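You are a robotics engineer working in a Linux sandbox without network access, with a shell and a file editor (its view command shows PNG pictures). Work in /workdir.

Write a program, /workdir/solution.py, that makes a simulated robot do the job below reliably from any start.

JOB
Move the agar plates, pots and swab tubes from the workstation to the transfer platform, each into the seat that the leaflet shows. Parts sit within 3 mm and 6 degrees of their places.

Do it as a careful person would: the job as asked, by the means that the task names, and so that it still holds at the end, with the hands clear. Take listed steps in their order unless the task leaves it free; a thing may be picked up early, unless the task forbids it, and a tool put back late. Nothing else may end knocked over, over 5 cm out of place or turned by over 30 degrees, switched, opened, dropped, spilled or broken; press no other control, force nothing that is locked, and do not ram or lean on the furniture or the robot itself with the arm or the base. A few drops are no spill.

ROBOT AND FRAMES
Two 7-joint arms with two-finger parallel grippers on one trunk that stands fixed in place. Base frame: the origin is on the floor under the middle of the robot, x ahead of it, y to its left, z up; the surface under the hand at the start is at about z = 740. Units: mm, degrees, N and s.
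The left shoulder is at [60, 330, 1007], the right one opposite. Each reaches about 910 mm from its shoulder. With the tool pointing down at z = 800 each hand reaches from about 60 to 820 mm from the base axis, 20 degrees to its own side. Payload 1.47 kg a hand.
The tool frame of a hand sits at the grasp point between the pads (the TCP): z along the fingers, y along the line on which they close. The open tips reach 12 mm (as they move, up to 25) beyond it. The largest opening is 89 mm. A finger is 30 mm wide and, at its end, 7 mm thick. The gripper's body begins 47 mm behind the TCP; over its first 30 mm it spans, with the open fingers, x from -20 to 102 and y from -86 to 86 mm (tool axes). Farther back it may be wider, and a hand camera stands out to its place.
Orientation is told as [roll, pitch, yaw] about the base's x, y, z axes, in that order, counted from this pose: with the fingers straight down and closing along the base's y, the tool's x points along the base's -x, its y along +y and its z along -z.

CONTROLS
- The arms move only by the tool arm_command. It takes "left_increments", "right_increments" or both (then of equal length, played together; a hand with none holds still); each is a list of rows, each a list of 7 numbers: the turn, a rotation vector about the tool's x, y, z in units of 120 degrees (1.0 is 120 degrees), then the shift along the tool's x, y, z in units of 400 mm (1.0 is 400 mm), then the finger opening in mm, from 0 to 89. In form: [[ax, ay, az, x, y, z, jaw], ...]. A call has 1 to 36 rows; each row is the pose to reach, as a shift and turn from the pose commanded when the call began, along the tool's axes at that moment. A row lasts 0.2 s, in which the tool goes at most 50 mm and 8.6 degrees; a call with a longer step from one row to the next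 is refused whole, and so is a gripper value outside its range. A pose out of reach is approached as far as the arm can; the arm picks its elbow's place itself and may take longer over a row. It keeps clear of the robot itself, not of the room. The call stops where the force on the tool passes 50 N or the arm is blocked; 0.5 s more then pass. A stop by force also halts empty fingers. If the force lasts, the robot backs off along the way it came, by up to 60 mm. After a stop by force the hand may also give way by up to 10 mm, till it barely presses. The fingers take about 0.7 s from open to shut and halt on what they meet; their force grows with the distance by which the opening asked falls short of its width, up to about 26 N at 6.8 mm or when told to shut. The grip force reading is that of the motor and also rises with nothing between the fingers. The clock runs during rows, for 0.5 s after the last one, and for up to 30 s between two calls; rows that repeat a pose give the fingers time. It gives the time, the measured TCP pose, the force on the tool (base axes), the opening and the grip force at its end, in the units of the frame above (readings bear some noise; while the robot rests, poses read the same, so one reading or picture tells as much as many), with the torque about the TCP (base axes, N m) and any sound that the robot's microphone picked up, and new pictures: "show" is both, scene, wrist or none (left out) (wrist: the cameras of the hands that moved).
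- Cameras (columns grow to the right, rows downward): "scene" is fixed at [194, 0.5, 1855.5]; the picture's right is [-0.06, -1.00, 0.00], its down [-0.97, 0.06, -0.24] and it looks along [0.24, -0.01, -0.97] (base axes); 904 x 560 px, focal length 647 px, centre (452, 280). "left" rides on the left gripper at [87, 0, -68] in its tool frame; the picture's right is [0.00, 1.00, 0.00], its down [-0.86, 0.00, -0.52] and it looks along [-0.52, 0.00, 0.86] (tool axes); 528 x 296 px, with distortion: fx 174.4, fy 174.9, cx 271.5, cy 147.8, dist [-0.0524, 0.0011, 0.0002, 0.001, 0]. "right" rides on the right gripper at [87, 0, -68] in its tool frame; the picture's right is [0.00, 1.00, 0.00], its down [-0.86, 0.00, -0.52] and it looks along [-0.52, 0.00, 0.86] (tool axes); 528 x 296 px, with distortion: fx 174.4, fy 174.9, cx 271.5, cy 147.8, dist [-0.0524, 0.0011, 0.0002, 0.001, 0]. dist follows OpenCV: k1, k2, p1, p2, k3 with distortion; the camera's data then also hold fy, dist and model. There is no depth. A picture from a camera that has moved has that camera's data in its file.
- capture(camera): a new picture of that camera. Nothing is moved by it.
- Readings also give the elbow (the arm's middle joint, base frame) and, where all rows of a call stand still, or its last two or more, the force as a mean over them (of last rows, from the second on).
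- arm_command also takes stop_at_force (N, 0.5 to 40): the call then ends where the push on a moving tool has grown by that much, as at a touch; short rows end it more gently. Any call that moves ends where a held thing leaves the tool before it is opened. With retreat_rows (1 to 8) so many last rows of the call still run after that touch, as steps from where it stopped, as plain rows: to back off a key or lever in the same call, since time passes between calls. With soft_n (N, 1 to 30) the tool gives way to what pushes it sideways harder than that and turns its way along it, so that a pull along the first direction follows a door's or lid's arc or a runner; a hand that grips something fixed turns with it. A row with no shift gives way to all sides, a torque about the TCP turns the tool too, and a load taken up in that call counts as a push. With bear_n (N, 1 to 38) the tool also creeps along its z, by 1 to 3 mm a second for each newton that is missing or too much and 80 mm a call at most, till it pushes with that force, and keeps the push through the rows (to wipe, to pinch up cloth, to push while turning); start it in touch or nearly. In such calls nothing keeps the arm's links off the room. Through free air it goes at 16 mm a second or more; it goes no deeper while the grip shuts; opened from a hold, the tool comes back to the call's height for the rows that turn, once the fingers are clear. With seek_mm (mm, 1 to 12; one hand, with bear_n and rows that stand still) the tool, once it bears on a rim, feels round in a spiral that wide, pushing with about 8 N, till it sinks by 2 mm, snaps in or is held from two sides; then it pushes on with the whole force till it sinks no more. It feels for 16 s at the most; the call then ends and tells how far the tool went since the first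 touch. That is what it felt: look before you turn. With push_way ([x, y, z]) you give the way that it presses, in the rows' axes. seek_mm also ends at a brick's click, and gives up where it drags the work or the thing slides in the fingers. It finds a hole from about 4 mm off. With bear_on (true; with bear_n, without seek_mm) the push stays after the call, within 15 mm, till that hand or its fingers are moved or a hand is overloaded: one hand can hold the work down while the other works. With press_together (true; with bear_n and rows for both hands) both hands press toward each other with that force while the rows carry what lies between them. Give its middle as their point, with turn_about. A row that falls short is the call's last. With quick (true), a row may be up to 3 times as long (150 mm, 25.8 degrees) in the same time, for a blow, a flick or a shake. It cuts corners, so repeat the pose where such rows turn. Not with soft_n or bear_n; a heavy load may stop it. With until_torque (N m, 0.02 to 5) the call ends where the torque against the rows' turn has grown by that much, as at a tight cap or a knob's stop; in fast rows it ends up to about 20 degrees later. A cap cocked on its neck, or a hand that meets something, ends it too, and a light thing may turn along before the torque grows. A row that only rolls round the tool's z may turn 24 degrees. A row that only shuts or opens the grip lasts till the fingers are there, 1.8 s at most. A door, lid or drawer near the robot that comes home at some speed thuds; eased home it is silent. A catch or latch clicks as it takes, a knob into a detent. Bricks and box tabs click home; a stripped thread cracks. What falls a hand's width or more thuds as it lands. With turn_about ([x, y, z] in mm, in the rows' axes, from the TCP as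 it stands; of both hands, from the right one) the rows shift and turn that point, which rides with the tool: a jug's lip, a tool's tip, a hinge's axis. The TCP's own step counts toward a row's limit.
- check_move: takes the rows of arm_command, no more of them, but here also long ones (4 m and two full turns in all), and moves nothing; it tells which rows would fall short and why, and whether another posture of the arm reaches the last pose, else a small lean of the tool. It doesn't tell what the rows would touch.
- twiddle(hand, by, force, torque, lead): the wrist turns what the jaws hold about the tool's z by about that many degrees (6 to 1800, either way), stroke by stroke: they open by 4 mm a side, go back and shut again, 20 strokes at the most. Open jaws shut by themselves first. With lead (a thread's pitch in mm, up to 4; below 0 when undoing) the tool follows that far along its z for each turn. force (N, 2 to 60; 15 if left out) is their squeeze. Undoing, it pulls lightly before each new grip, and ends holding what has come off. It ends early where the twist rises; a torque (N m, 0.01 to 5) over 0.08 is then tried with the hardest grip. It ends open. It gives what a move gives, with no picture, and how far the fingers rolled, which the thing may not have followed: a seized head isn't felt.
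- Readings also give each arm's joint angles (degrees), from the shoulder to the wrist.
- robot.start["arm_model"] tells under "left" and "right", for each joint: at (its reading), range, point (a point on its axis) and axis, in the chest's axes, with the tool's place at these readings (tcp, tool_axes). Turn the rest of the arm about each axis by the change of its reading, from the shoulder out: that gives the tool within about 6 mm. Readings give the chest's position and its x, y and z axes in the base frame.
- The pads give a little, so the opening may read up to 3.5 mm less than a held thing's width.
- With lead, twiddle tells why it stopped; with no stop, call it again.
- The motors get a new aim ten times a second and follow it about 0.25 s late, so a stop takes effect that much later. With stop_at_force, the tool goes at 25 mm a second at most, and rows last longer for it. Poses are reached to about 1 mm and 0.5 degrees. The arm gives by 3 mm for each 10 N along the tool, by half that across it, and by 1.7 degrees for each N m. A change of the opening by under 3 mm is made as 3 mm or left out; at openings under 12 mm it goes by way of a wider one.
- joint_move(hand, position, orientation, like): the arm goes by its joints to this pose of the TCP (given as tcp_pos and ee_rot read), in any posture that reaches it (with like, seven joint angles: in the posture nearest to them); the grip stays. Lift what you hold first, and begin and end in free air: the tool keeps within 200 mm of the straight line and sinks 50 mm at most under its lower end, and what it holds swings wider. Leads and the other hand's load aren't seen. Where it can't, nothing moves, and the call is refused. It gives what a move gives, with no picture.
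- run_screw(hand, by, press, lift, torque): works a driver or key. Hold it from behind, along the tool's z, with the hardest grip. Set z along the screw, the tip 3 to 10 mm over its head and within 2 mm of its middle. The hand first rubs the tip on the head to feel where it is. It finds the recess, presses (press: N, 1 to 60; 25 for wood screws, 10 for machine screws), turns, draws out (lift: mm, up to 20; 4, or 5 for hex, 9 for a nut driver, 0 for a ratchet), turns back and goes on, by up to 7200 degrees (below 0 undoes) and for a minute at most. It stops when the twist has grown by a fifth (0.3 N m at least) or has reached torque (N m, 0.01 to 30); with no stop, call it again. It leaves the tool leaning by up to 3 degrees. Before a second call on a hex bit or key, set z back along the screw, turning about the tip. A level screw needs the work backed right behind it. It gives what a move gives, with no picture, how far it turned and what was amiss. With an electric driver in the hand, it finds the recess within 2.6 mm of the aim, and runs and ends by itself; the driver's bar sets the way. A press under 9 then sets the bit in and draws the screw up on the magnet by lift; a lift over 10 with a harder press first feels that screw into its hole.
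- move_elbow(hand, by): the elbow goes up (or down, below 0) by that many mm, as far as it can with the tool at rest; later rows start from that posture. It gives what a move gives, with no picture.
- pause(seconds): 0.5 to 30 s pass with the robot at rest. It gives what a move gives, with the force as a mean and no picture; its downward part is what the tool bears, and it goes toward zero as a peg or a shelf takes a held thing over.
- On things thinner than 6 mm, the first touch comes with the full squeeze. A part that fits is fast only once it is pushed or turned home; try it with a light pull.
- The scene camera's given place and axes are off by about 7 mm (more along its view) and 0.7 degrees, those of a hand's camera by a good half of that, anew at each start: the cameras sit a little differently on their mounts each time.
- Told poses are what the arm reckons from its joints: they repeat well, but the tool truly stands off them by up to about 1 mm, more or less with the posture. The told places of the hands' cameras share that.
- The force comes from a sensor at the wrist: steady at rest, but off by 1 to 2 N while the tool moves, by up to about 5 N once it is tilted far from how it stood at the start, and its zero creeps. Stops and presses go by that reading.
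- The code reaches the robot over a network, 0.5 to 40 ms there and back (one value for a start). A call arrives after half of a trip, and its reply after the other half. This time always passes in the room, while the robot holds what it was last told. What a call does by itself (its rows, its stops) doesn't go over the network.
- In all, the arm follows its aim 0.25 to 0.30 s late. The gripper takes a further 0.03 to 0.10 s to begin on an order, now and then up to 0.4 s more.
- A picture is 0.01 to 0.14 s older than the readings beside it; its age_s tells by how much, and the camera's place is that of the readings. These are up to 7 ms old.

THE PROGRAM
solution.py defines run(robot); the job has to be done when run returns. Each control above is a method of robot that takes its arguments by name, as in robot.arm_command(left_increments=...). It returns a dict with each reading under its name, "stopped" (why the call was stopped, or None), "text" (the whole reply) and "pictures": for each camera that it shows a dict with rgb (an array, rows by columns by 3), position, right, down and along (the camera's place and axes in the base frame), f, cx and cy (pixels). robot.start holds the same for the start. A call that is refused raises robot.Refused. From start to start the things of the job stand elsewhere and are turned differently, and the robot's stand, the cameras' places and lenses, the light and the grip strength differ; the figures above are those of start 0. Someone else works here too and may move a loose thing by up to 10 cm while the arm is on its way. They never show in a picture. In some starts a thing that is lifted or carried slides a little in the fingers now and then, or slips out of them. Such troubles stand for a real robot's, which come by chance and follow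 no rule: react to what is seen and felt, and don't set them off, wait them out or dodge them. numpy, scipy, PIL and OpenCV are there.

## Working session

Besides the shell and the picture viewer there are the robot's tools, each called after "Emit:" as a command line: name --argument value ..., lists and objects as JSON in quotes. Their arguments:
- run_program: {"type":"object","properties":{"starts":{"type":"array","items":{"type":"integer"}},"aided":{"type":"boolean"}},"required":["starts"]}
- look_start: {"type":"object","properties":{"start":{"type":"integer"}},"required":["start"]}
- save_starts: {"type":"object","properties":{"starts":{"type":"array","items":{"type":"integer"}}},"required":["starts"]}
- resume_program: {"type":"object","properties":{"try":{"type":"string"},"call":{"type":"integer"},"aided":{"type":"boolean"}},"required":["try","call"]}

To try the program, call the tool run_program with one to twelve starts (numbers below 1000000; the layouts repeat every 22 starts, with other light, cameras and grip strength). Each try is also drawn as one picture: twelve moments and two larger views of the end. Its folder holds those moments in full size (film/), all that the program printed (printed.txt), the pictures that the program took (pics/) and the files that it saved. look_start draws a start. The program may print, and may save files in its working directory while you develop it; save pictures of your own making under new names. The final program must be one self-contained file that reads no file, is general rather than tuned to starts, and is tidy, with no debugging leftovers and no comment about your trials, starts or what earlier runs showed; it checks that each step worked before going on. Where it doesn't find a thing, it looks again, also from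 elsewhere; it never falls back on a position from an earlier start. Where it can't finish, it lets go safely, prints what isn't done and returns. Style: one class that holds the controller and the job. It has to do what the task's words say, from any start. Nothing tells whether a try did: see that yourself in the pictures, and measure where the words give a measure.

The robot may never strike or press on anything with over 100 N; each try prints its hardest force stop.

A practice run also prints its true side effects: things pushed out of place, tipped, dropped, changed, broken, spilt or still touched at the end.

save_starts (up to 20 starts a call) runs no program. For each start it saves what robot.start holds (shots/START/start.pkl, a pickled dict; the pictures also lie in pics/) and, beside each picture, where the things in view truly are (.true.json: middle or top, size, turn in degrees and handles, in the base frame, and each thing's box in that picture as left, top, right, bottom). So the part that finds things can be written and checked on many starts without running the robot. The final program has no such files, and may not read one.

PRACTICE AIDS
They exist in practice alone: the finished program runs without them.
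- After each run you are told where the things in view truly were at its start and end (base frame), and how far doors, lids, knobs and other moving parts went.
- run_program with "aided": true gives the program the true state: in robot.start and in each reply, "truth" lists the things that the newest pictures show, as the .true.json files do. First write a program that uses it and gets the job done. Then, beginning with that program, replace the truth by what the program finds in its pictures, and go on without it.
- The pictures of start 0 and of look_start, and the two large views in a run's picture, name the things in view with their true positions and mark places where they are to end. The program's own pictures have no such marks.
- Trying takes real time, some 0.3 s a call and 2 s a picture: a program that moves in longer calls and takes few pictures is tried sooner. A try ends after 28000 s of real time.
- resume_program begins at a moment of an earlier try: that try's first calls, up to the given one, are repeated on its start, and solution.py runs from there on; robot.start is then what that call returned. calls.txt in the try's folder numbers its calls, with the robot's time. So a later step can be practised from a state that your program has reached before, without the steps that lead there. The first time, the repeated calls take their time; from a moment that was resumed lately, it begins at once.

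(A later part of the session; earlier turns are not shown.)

View /workdir/v/m.png

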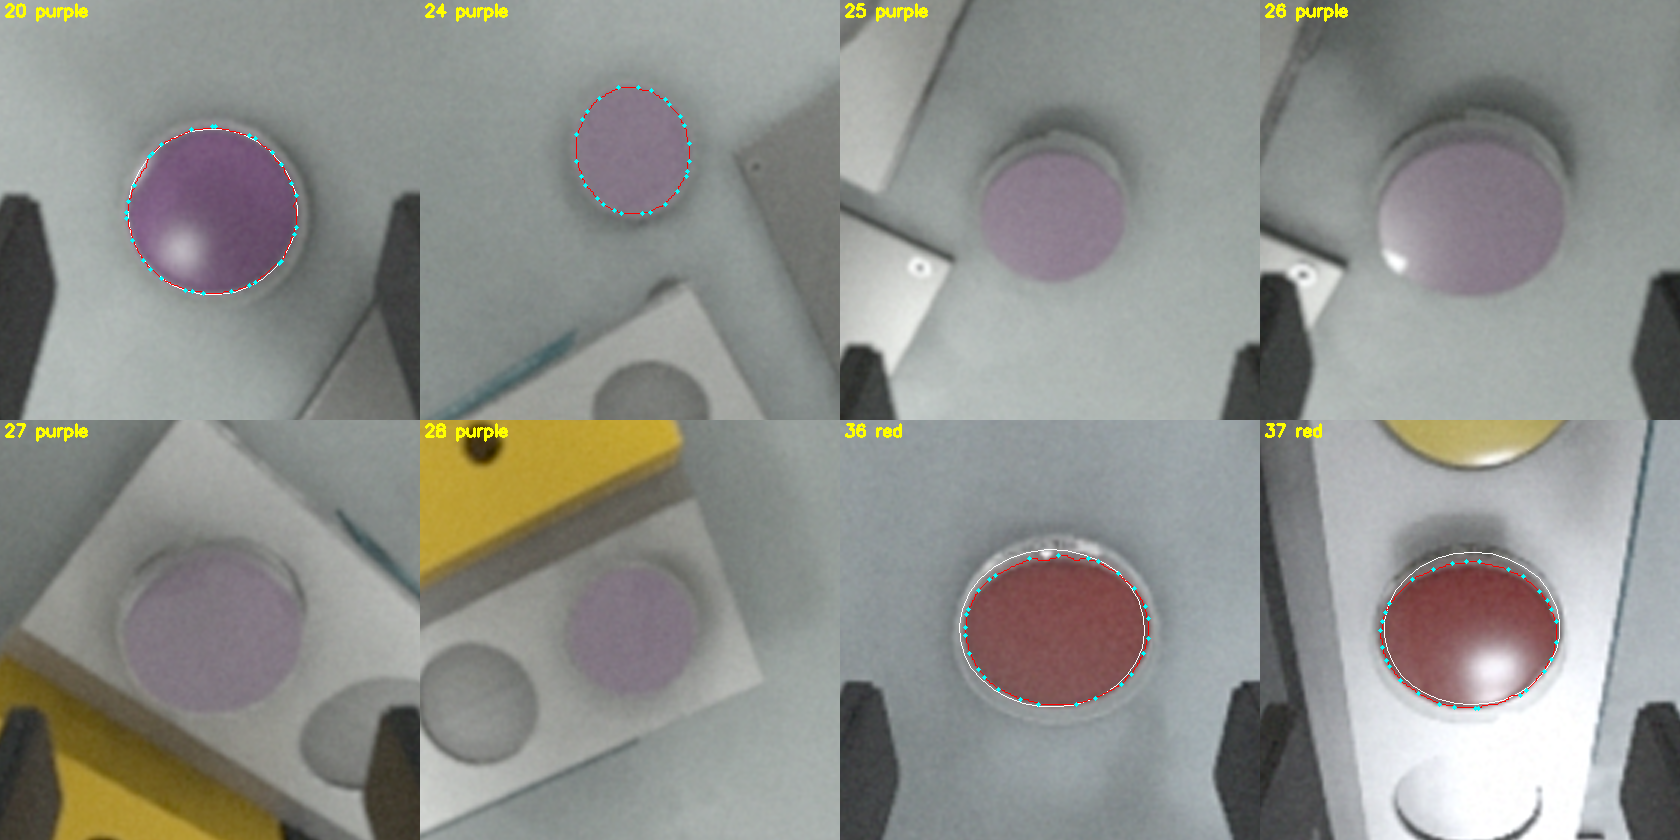

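```bash
cd /workdir && wc -l src/cell.py && sed -n 1,480p src/cell.py
```

```text
1490 src/cell.py
"""Load the transfer platform with agar plates, pots and swab tubes as its leaflet shows.

Both hand cameras are calibrated on the platform, the seats are read from the leaflet's plan, and
the parts are found by their colours. Each part is then taken with a grasp that is checked against
a model of the room, lowered into its seat by feel and checked by sight. A part that one arm cannot
seat in one go is first set down where the other can take it. Units: mm, degrees and N.
"""
from itertools import permutations, product
from types import SimpleNamespace as Record

import cv2
import numpy as np
from scipy.spatial.transform import Rotation

HANDS = ("right", "left")
UP = np.array([0.0, 0.0, 1.0])
TOOL_DOWN = np.diag([-1.0, 1.0, -1.0])
WIDE_OPEN = 89.0

# The platform. Its frame lies on the table under the middle of the plate row, x toward its back.
FLOOR = 52.0
DECK = ((-45, 120), (-165, 165), (0, FLOOR))
PLATE_ROW = ((-44, 40.2), (-163.7, 163.7), (FLOOR, 56))
POT_BLOCK = ((56, 118.4), (-32.2, 162), (FLOOR, 66))
TUBE_BLOCK = ((56, 118.4), (-162.8, -34), (FLOOR, 79.8))
SIDE_WALL = ((-600, 600), (-900, -440), (0, 900))

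# The parts, measured from their feet. The mark is the coloured cylinder (radius, from, to), the
# seats run from left to right, and the kinds stand in the order of the leaflet's steps.
KINDS = (
    Record(name="agar plate", radius=28.5, height=16.0, mark=(26.1, 9.0, 10.4), grip=12.0,
           lean=25, bore=28.3, depth=4.0, colours=("brown", "red", "yellow", "purple"),
           seats=((0, 117), (0, 39), (0, -39), (0, -117))),
    Record(name="pot", radius=21.0, height=71.0, mark=(20.9, 56.8, 70.6), grip=64.0,
           lean=45, bore=18.4, depth=14.0, colours=("green", "orange", "blue"),
           seats=((87, 126), (87, 63), (87, 0))),
    Record(name="swab tube", radius=7.5, height=85.0, mark=(7.3, 64.0, 85.0), grip=76.0,
           lean=62, bore=7.0, depth=27.8, colours=("pink", "black", "green"),
           seats=((87, -55), (87, -95), (87, -135))),
)
PLATE, POT, TUBE = KINDS

# Colours as shares of the table's brightness, with the range of their saturation.
COLOURS = {
    "brown": ((0.54, 0.43, 0.38), 0.12, 0.42), "red": ((0.72, 0.34, 0.33), 0.25, 9),
    "yellow": ((1.17, 1.06, 0.53), 0.25, 0.68), "purple": ((0.68, 0.48, 0.80), 0.15, 9),
    "green": ((0.38, 0.84, 0.50), 0.15, 9), "orange": ((1.30, 0.69, 0.33), 0.42, 9),
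    "blue": ((0.38, 0.62, 1.11), 0.28, 9), "pink": ((1.30, 0.72, 1.00), 0.12, 9),
    "black": ((0.30, 0.30, 0.30), 0, 0.3), "amber": ((1.30, 0.98, 0.15), 0.6, 9),
}
TABLE_TINT = np.array([0.96, 1.02, 1.02])
SPECIMEN_HUE = 34.0

# The leaflet leans back from its lower edge and bears the platform's plan to scale.
SHEET_SIZE, SHEET_LEAN = (420.0, 305.0), 29.3
PLAN_SCALE, PLAN_ORIGIN = 0.373, (133.2, 55.0)

# The workstation, in the frame of its tube rack.
MAT = ((-251, 34), (-80, 190), (0, 6))
RACK = ((-18, 18), (-66, 66), (0, 32))
RACK_PITCH = 45.0
SWAB_BOX_HEIGHT = 80.0

# Where parts are looked for, and where one may be set down on its way.
BENCH = ((180, 1050), (-750, 650))
STAGING = tuple(product(range(350, 531, 30), range(-240, 151, 30)))

MOVES_PER_PART = 12
ROUNDS = 3

ANGLES = np.linspace(0, 2 * np.pi, 32, endpoint=False)
RING = np.column_stack([np.cos(ANGLES), np.sin(ANGLES), 0 * ANGLES])
ZOOM = 2


class Setback(Exception):
    """A step did not work out; the job goes on from what is seen next."""


class Loader:
    """The controller and the job."""

    def __init__(self, robot):
        self.robot = robot
        self.state = robot.start
        self.jaw = dict.fromkeys(HANDS, WIDE_OPEN)
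        self.mount = {hand: np.zeros(6) for hand in HANDS}
        self.arms = {hand: self.arm_geometry(hand) for hand in HANDS}
        self.white = {hand: self.table_white(robot.start["pictures"][hand]) for hand in HANDS}
        self.table = 740.0
        self.platform = self.leaflet = self.rack = self.swab_box = None
        self.parts = []
        self.load = None
        self.parked = set()
        self.seater = "right"
        self.overview = []

    # ---------------------------------------------------------------- geometry

    @staticmethod
    def unit(vector):
        return vector / (np.linalg.norm(vector, axis=-1, keepdims=True) + 1e-12)

    @staticmethod
    def turn(axes, angles):
        return Rotation.from_euler(axes, angles, degrees=True).as_matrix()

    @staticmethod
    def angle(a, b):
        return np.degrees(np.arctan2(np.linalg.norm(np.cross(a, b), axis=-1), (a * b).sum(-1)))

    def attitude(self, lean, heading):
        """Tool axes with a level closing line; a positive lean lifts the camera's side."""
        return self.turn("yz", [lean, heading]) @ TOOL_DOWN

    @staticmethod
    def frame_along(axis):
        """The least rotation that takes the vertical onto the axis."""
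        x, y, z = axis
        k = 1 / (1 + z)
        return np.array([[1 - k * x * x, -k * x * y, x], [-k * x * y, 1 - k * y * y, y], [-x, -y, z]])

    def placed(self, place, points):
        """Base coordinates of points given in the frame (x, y, z, yaw) of a fixture."""
        return np.asarray(points, float) @ self.turn("z", place[3]).T + place[:3]

    def within(self, place, points):
        return (np.asarray(points, float) - place[:3]) @ self.turn("z", place[3])

    def cylinder(self, foot, axis, radius, heights):
        ring = RING @ self.frame_along(axis if axis[2] >= 0 else -axis).T * radius
        return np.vstack([foot + axis * height + ring for height in heights])

    @staticmethod
    def on_sheet(right, up):
        """Points of the leaflet's face in the leaflet's frame."""
        right, up = np.broadcast_arrays(right, up)
        lean = np.radians(SHEET_LEAN)
        return np.stack([up * np.sin(lean), -right, up * np.cos(lean)], -1)

    def on_plan(self, points):
        """Where the leaflet draws points of the platform."""
        points = np.asarray(points, float)
        return self.on_sheet(PLAN_ORIGIN[0] - PLAN_SCALE * points[..., 1],
                             PLAN_ORIGIN[1] + PLAN_SCALE * points[..., 0])

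    @staticmethod
    def solve(misfit, start, prior, spread, scale, noise, rounds):
        """Robust least squares with a Gaussian prior; a spread of zero holds a value fixed."""
        x, spread = np.array(start, float), np.asarray(spread, float)
        free = np.flatnonzero(spread)
        for _ in range(rounds):
            errors = misfit(x)
            slope = np.column_stack([(misfit(x + 0.01 * np.eye(len(x))[i]) - errors) / 0.01
                                     for i in free])
            weighted = slope.T / (1 + (errors / scale) ** 2) / noise ** 2
            stiffness = spread[free] ** -2.0
            x[free] -= np.linalg.solve(weighted @ slope + np.diag(stiffness),
                                       weighted @ errors + stiffness * (x - prior)[free])
        return x

    # ---------------------------------------------------------------- the robot and the room

    def arm_geometry(self, hand):
        model = self.robot.start["arm_model"][hand]
        points, axes = np.array(model["point"]), np.array(model["axis"])
        shoulder, elbow, wrist = points[[1, 3, 5]]
        to_tool, along = model["tcp"] - wrist, np.array(model["tool_axes"])[2]
        bend = self.angle(wrist - elbow, axes[4])
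        return Record(shoulder=shoulder + self.robot.start["chest position"],
                      upper=np.linalg.norm(elbow - shoulder), fore=np.linalg.norm(wrist - elbow),
                      bend=np.radians(min(bend, 180 - bend)), tool=abs(to_tool @ along),
                      offset=np.linalg.norm(np.cross(to_tool, along)))

    def posture(self, hand, places, axes):
        """The elbow-up postures for many tool poses, and whether the arm can take them."""
        arm, along = self.arms[hand], axes[:, :, 2]
        hub = places - arm.tool * along - arm.shoulder
        hinge = np.cross(UP, self.unit(hub * [1, 1, 0]))
        for _ in range(10):
            hinge = self.unit(hinge - along * (hinge * along).sum(1, keepdims=True))
            crank = np.cross(along, hinge)
            wrist = hub - arm.offset * crank
            span = np.linalg.norm(wrist, axis=1)
            out = self.unit(wrist * [1, 1, 0])
            side = np.cross(UP, out)
            cosine = (arm.fore ** 2 + span ** 2 - arm.upper ** 2) / (2 * arm.fore * span)
            slope = (np.arcsin(wrist[:, 2] / span) - np.arccos(np.clip(cosine, -1, 1)))[:, None]
            forearm = out * np.cos(slope - arm.bend) + UP * np.sin(slope - arm.bend)
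            cross = np.cross(forearm, along)
            cross *= np.where((cross * side).sum(1, keepdims=True) < 0, -1, 1)
            hinge = hinge + self.unit(cross + 0.03 * side)
        hinge = self.unit(hinge)
        slack = arm.upper + arm.fore - span
        twist, roll = self.angle(hinge, side), self.angle(axes[:, :, 0], crank)
        wrist = wrist + arm.shoulder
        return Record(wrist=wrist, forearm=forearm, hinge=hinge, slack=slack, twist=twist,
                      flex=self.angle(forearm, along),
                      elbow_height=wrist[:, 2] - arm.fore * np.sin(slope[:, 0]),
                      ok=(slack > 2.5) & (span > 190) & (roll < 163) & (twist < 75))

    @staticmethod
    def fingertip(width):
        """How far the fingertips reach beyond the TCP at this opening."""
        return np.sqrt(55.0 ** 2 - (width / 2 - 9) ** 2) - 29.4

    def hand_pieces(self, width):
        """Points on the convex pieces of the hand, in tool axes; the finger blades come first."""
        tip, gap = self.fingertip(width), width / 2
        finger = [((-15, 15, gap, gap + 7, tip), (-15, 15, gap, gap + 11, tip - 36)),
                  ((-15, 15, gap, gap + 15, tip - 36), (-13, 13, gap + 3, gap + 41, tip - 60)),
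                  ((-13, 13, gap + 3, gap + 41, tip - 66), (-12, 12, 20, 58, -97))]
        body = [((-20, 20, -50, 50, -47), (-38, 38, -44, 44, -150)),
                ((76, 104, -15, 15, -58), (76, 112, -15, 15, -100)),
                ((76, 90, -6, 6, -82), (32, 46, -6, 6, -122)),
                ((-64, -36, -25, 25, -78), (-64, -36, -25, 25, -120))]
        pieces = []
        for (near, far), signs in [(f, (1, -1)) for f in finger] + [(b, (1,)) for b in body]:
            near, far = np.array(near, float), np.array(far, float)
            sizes = (far[1] - far[0], far[3] - far[2], near[4] - far[4])
            a, b, c = np.meshgrid(*[np.linspace(0, 1, int(size / 14) + 2) for size in sizes])
            skin = (a % 1 == 0) | (b % 1 == 0) | (c == 0)
            a, b, ends = a[skin], b[skin], near + (far - near) * c[skin, None]
            points = np.column_stack([ends[:, 0] + (ends[:, 1] - ends[:, 0]) * a,
                                      ends[:, 2] + (ends[:, 3] - ends[:, 2]) * b, ends[:, 4]])
            pieces += [points * [1, sign, 1] for sign in signs]
        return pieces

    def hand_balls(self, width, load=None):
        """The hand, with what it holds, as centres in tool axes and radii."""
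        pieces = self.hand_pieces(width)
        radii = [np.full(len(piece), 0.0 if i < 2 else 3.0) for i, piece in enumerate(pieces)]
        pieces.append(np.outer([-165, -195, -225, -255], UP))
        radii.append(np.full(4, 48.0))
        if load:
            kind = load.part.kind
            heights = np.linspace(0, kind.height, int(kind.height / 20) + 2)
            pieces.append(np.vstack([self.cylinder(load.foot, load.axis, radius, heights)[::3]
                                     for radius in (kind.radius, kind.radius / 2)]))
            radii.append(np.zeros(len(pieces[-1])))
        return np.vstack(pieces), np.concatenate(radii)

    def block(self, place, spans):
        spans = np.array(spans, float)
        return Record(centre=self.placed(place, spans.mean(1)), axes=self.turn("z", place[3]),
                      half=np.ptp(spans, axis=1) / 2, round=False, top=place[2] + spans[2, 1])

    def solid(self, part):
        kind = part.kind
        centre = part.foot + part.axis * kind.height / 2
        rise = kind.height / 2 * abs(part.axis[2]) + kind.radius * np.hypot(*part.axis[:2])
        return Record(centre=centre, axes=self.frame_along(part.axis), round=True,
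                      half=np.array([kind.radius, kind.height / 2]), top=centre[2] + rise)

    def obstacles(self, hand=None, but=()):
        """All known solids except the given parts; with a hand, also the other arm."""
        solids = [self.block(np.array([0, 0, self.table, 0]), ((0, 2000), (-2000, 2000), (-99, 0)))]
        if self.platform is not None:
            solids += [self.block(self.platform, spans)
                       for spans in (DECK, PLATE_ROW, POT_BLOCK, TUBE_BLOCK, SIDE_WALL)]
        if self.rack is not None:
            solids += [self.block(self.rack, spans) for spans in (MAT, RACK)]
        if self.swab_box:
            solids.append(self.swab_box)
        if self.leaflet is not None:
            width, length = SHEET_SIZE
            middle, top = self.placed(self.leaflet, self.on_sheet(0, np.array([0.5, 1]) * length))
            axes = self.turn("yz", [SHEET_LEAN, self.leaflet[3]])
            solids.append(Record(centre=middle, axes=axes, round=False, top=top[2],
                                 half=np.array([4, width / 2 + 2, length / 2 + 2])))
            solids.append(self.block(self.leaflet, ((105, 195), (-width / 2, width / 2), (0, 170))))
        solids += [self.solid(part) for part in self.parts if part.foot is not None
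                   and part.name not in but and not (self.load and part is self.load.part)]
        if hand:
            place = self.pose(HANDS[hand == "right"])[0]
            solids.append(Record(centre=place + 150 * UP, axes=np.eye(3), round=True,
                                 half=np.array([115, 180]), top=place[2] + 330))
        return solids

    @staticmethod
    def distance(solid, points):
        local = (points - solid.centre) @ solid.axes
        if solid.round:
            local = np.column_stack([np.hypot(local[:, 0], local[:, 1]), local[:, 2]])
        excess = np.abs(local) - solid.half
        return np.linalg.norm(np.maximum(excess, 0), axis=1) + np.minimum(excess.max(1), 0)

    def clearance(self, hand, places, axes, balls, solids, enough=30.0):
        """The least gap between the arm and the solids over these poses; -99 if out of reach."""
        arm = self.posture(hand, places, axes)
        if not arm.ok.all():
            return -99.0
        links = [arm.wrist + 45 * arm.hinge, arm.wrist - 45 * arm.hinge,
                 (arm.wrist + places - 170 * axes[:, :, 2]) / 2]
        links += [arm.wrist - back * arm.forearm for back in (70, 130, 190, 250)]
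        points = np.vstack([(balls[0] @ axes.transpose(0, 2, 1) + places[:, None]).reshape(-1, 3),
                            *links])
        radii = np.concatenate([np.tile(balls[1], len(places)),
                                np.repeat([50, 50, 48, 60, 60, 60, 60], len(places))])
        lowest, gap = points[:, 2] - radii, enough
        for solid in solids:
            near = lowest < solid.top + gap
            if near.any():
                gap = min(gap, (self.distance(solid, points[near]) - radii[near]).min())
        return gap

    # ---------------------------------------------------------------- motion

    def pose(self, hand):
        return (np.array(self.state[hand + "_tcp_pos"]),
                self.turn("xyz", self.state[hand + "_ee_rot"]) @ TOOL_DOWN)

    def bearing(self, hand, place):
        offset = place - self.arms[hand].shoulder
        return np.degrees(np.arctan2(offset[1], offset[0]))

    def polar(self, hand, place, axes):
        """Bearing, radius and height about the shoulder; roll, lean and heading off the bearing."""
        roll, lean, heading = Rotation.from_matrix(axes @ TOOL_DOWN).as_euler("xyz", degrees=True)
        bearing = self.bearing(hand, place)
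        radius = np.linalg.norm((place - self.arms[hand].shoulder)[:2])
        return np.array([bearing, radius, place[2], roll, lean, (heading - bearing) % 360])

    def polar_now(self, hand):
        """As polar, with the heading on the side of the last joint's stop where that joint is."""
        now = self.polar(hand, *self.pose(hand))
        by_joint = 180 + self.state[hand + "_joint angles"][6] * (1 if hand == "left" else -1)
        now[5] += 360 * round((by_joint - now[5]) / 360)
        return now

    def sweep(self, hand, corners):
        """Poses one row apart along a path that is straight in polar terms between its corners."""
        rows = []
        for a, b in zip(corners, corners[1:]):
            change = b - a
            length = np.linalg.norm([np.radians(change[0]) * max(a[1], b[1]), *change[1:3]])
            spin = np.hypot(abs(change[0] + change[5]) + abs(change[3]), change[4])
            count = int(np.ceil(max(length / 42, spin / 7.8, 1e-3)))
            rows += [a + change * (i + 1) / count for i in range(count)]
        bearing, radius, height, roll, lean, heading = np.array(rows).T
        x, y, _ = self.arms[hand].shoulder
        places = np.column_stack([x + radius * np.cos(np.radians(bearing)),
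                                  y + radius * np.sin(np.radians(bearing)), height])
        return places, self.turn("xyz", np.column_stack([roll, lean, bearing + heading])) @ TOOL_DOWN

    def route(self, hand, start, goal, balls, solids):
        """The lowest clear way up, across and down between two polar poses, or None."""
        def drop(corner):
            axes = self.sweep(hand, [corner, corner])[1][0]
            return -((balls[0] @ axes.T)[:, 2] - balls[1]).min()

        unknown = not self.parts or any(part.foot is None for part in self.parts)
        lowest = self.table + (160 if unknown else 90) + max(drop(start), drop(goal))
        for margin, rise, radius in product((20, 10), (0, 20, 45, 75, 120, 200), (None, 480)):
            a, b = start.copy(), goal.copy()
            a[2], b[2] = max(a[2], lowest + rise), max(b[2], lowest + rise)
            corners = [a, b]
            if radius:
                corners[1:1] = [np.r_[c[0], min(c[1], radius), c[2:]] for c in (a, b)]
            places, axes = self.sweep(hand, corners)
            fine = np.vstack([places, (places[1:] + places[:-1]) / 2])
            skip = int(self.posture(hand, places, axes).ok.argmax()) if start[2] > lowest else 0
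            keep = np.r_[skip:len(places), len(places) + skip:len(fine)]
            if self.clearance(hand, fine[keep], np.vstack([axes, axes[1:]])[keep], balls,
                              solids) > margin:
                return [start, *corners, goal]
        return None

    def rows(self, hand, origin, places, axes):
        turns = Rotation.from_matrix(origin[1].T @ axes).as_rotvec(degrees=True) / 120
        shifts = (places - origin[0]) @ origin[1] / 400
        return np.column_stack([turns, shifts, np.full(len(places), self.jaw[hand])]).tolist()

    def play(self, hand, places, axes, settle=0, **options):
        """Run through the poses. Tells whether the call was stopped; a lost load is a setback."""
        index = np.r_[:len(places), [len(places) - 1] * settle].astype(int)
        origin = self.pose(hand)
        self.parked.discard(hand)
        for piece in np.array_split(index, -(-len(index) // 36)):
            rows = self.rows(hand, origin, places[piece], axes[piece])
            self.state = self.robot.arm_command(**{hand + "_increments": rows}, **options)
            self.check_load()
            if self.state["stopped"]:
                return True
            origin = places[piece[-1]], axes[piece[-1]]
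        return False

    def check_load(self):
        load = self.load
        if load and (self.state[load.hand + "_width"] < 2 * load.part.kind.radius - 6
                     or "left the tool" in (self.state["stopped"] or "")):
            self.load = None
            self.lose(load.part, self.pose(load.hand)[0])
            raise Setback(f"the {load.part.name} slipped out of the fingers")

    def slide(self, hand, place, axes=None, step=40.0, **options):
        """Go straight to a pose. Tells whether the call was stopped."""
        start, start_axes = self.pose(hand)
        turn = Rotation.from_matrix(start_axes.T @ (start_axes if axes is None else axes))
        count = int(np.ceil(max(np.linalg.norm(place - start) / step,
                                np.degrees(turn.magnitude()) / 7.8, 1e-3)))
        shares = np.arange(1, count + 1)[:, None] / count
        return self.play(hand, start + (place - start) * shares,
                         start_axes @ Rotation.from_rotvec(turn.as_rotvec() * shares).as_matrix(),
                         **options)

    def lower(self, hand, place, axes, force=4.0):
        """Come over the place, then sink to it until something is felt. Tells whether it was."""
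        start = self.pose(hand)[0]
        offset = np.linalg.norm((place - start)[:2])
        if offset > 2.5:
            self.slide(hand, np.r_[place[:2], start[2]], axes)
            start = self.pose(hand)[0]
        count = max(2, int(np.ceil(abs(start[2] - place[2]) / 4)))
        places = np.tile(place, (count, 1))
        places[:, 2] = np.linspace(start[2], place[2], count + 1)[1:]
        return self.play(hand, places, np.tile(axes, (count, 1, 1)), stop_at_force=force)

    def set_jaw(self, hand, width):
        self.jaw[hand] = float(np.clip(width, 0, WIDE_OPEN))
        self.slide(hand, self.pose(hand)[0], settle=2)

    def reachable(self, hand, corners):
        """Whether the robot itself finds the path in reach."""
        places, axes = self.sweep(hand, corners)
        index = np.unique(np.linspace(0, len(places) - 1, 36).round().astype(int))
        rows = self.rows(hand, self.pose(hand), places[index], axes[index])
        try:
            return "short" not in self.robot.check_move(**{hand + "_increments": rows})["text"]
        except self.robot.Refused:
            return True

    def raise_elbow(self, hand):
        place, axes = self.pose(hand)
        sag = (self.posture(hand, place[None], axes[None]).elbow_height[0]
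               - self.state[hand + "_elbow"][2])
        if sag > 15:
            try:
                self.state = self.robot.move_elbow(hand=hand, by=float(sag))
            except self.robot.Refused:
                return
            self.check_load()

    def travel(self, hand, place, axes, width=None):
        """Go to a pose in free air, with the other arm out of the way."""
        self.park(HANDS[hand == "right"])
        self.cross(hand, place, axes, width)

    def cross(self, hand, place, axes, width=None):
        """Go up, across and down to a pose."""
        start, goal = self.polar_now(hand), self.polar(hand, place, axes)
        widest = max(self.state[hand + "_width"], width or 0)
        corners = self.route(hand, start, goal, self.hand_balls(widest, self.load),
                             self.obstacles(hand))
        if corners is None:
            raise Setback(f"the {hand} hand finds no clear way")
        if corners[1][2] > start[2] + 1 and (width or self.load):
            self.play(hand, *self.sweep(hand, corners[:2]))
            corners = corners[1:]
        if width:
            self.jaw[hand] = min(width, WIDE_OPEN)
        stopped = self.play(hand, *self.sweep(hand, corners), settle=1)
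        if stopped or np.linalg.norm(self.pose(hand)[0] - place) > 8:
            raise Setback(f"the {hand} hand did not get where it should")
        self.raise_elbow(hand)

    def park(self, hand):
        if hand not in self.parked:
            place = self.arms[hand].shoulder + [215, 70 if hand == "left" else -70, 40]
            heading = 90 if self.polar_now(hand)[5] < 180 else 270
            self.cross(hand, place, self.attitude(0, self.bearing(hand, place) + heading))
            self.parked.add(hand)

    # ---------------------------------------------------------------- pictures

    def camera(self, view, mount=None):
        """The camera's true place and axes: those that were told, corrected for its mount."""
        if mount is None:
            return view.camera
        return (view.place + view.axes @ mount[:3],
```

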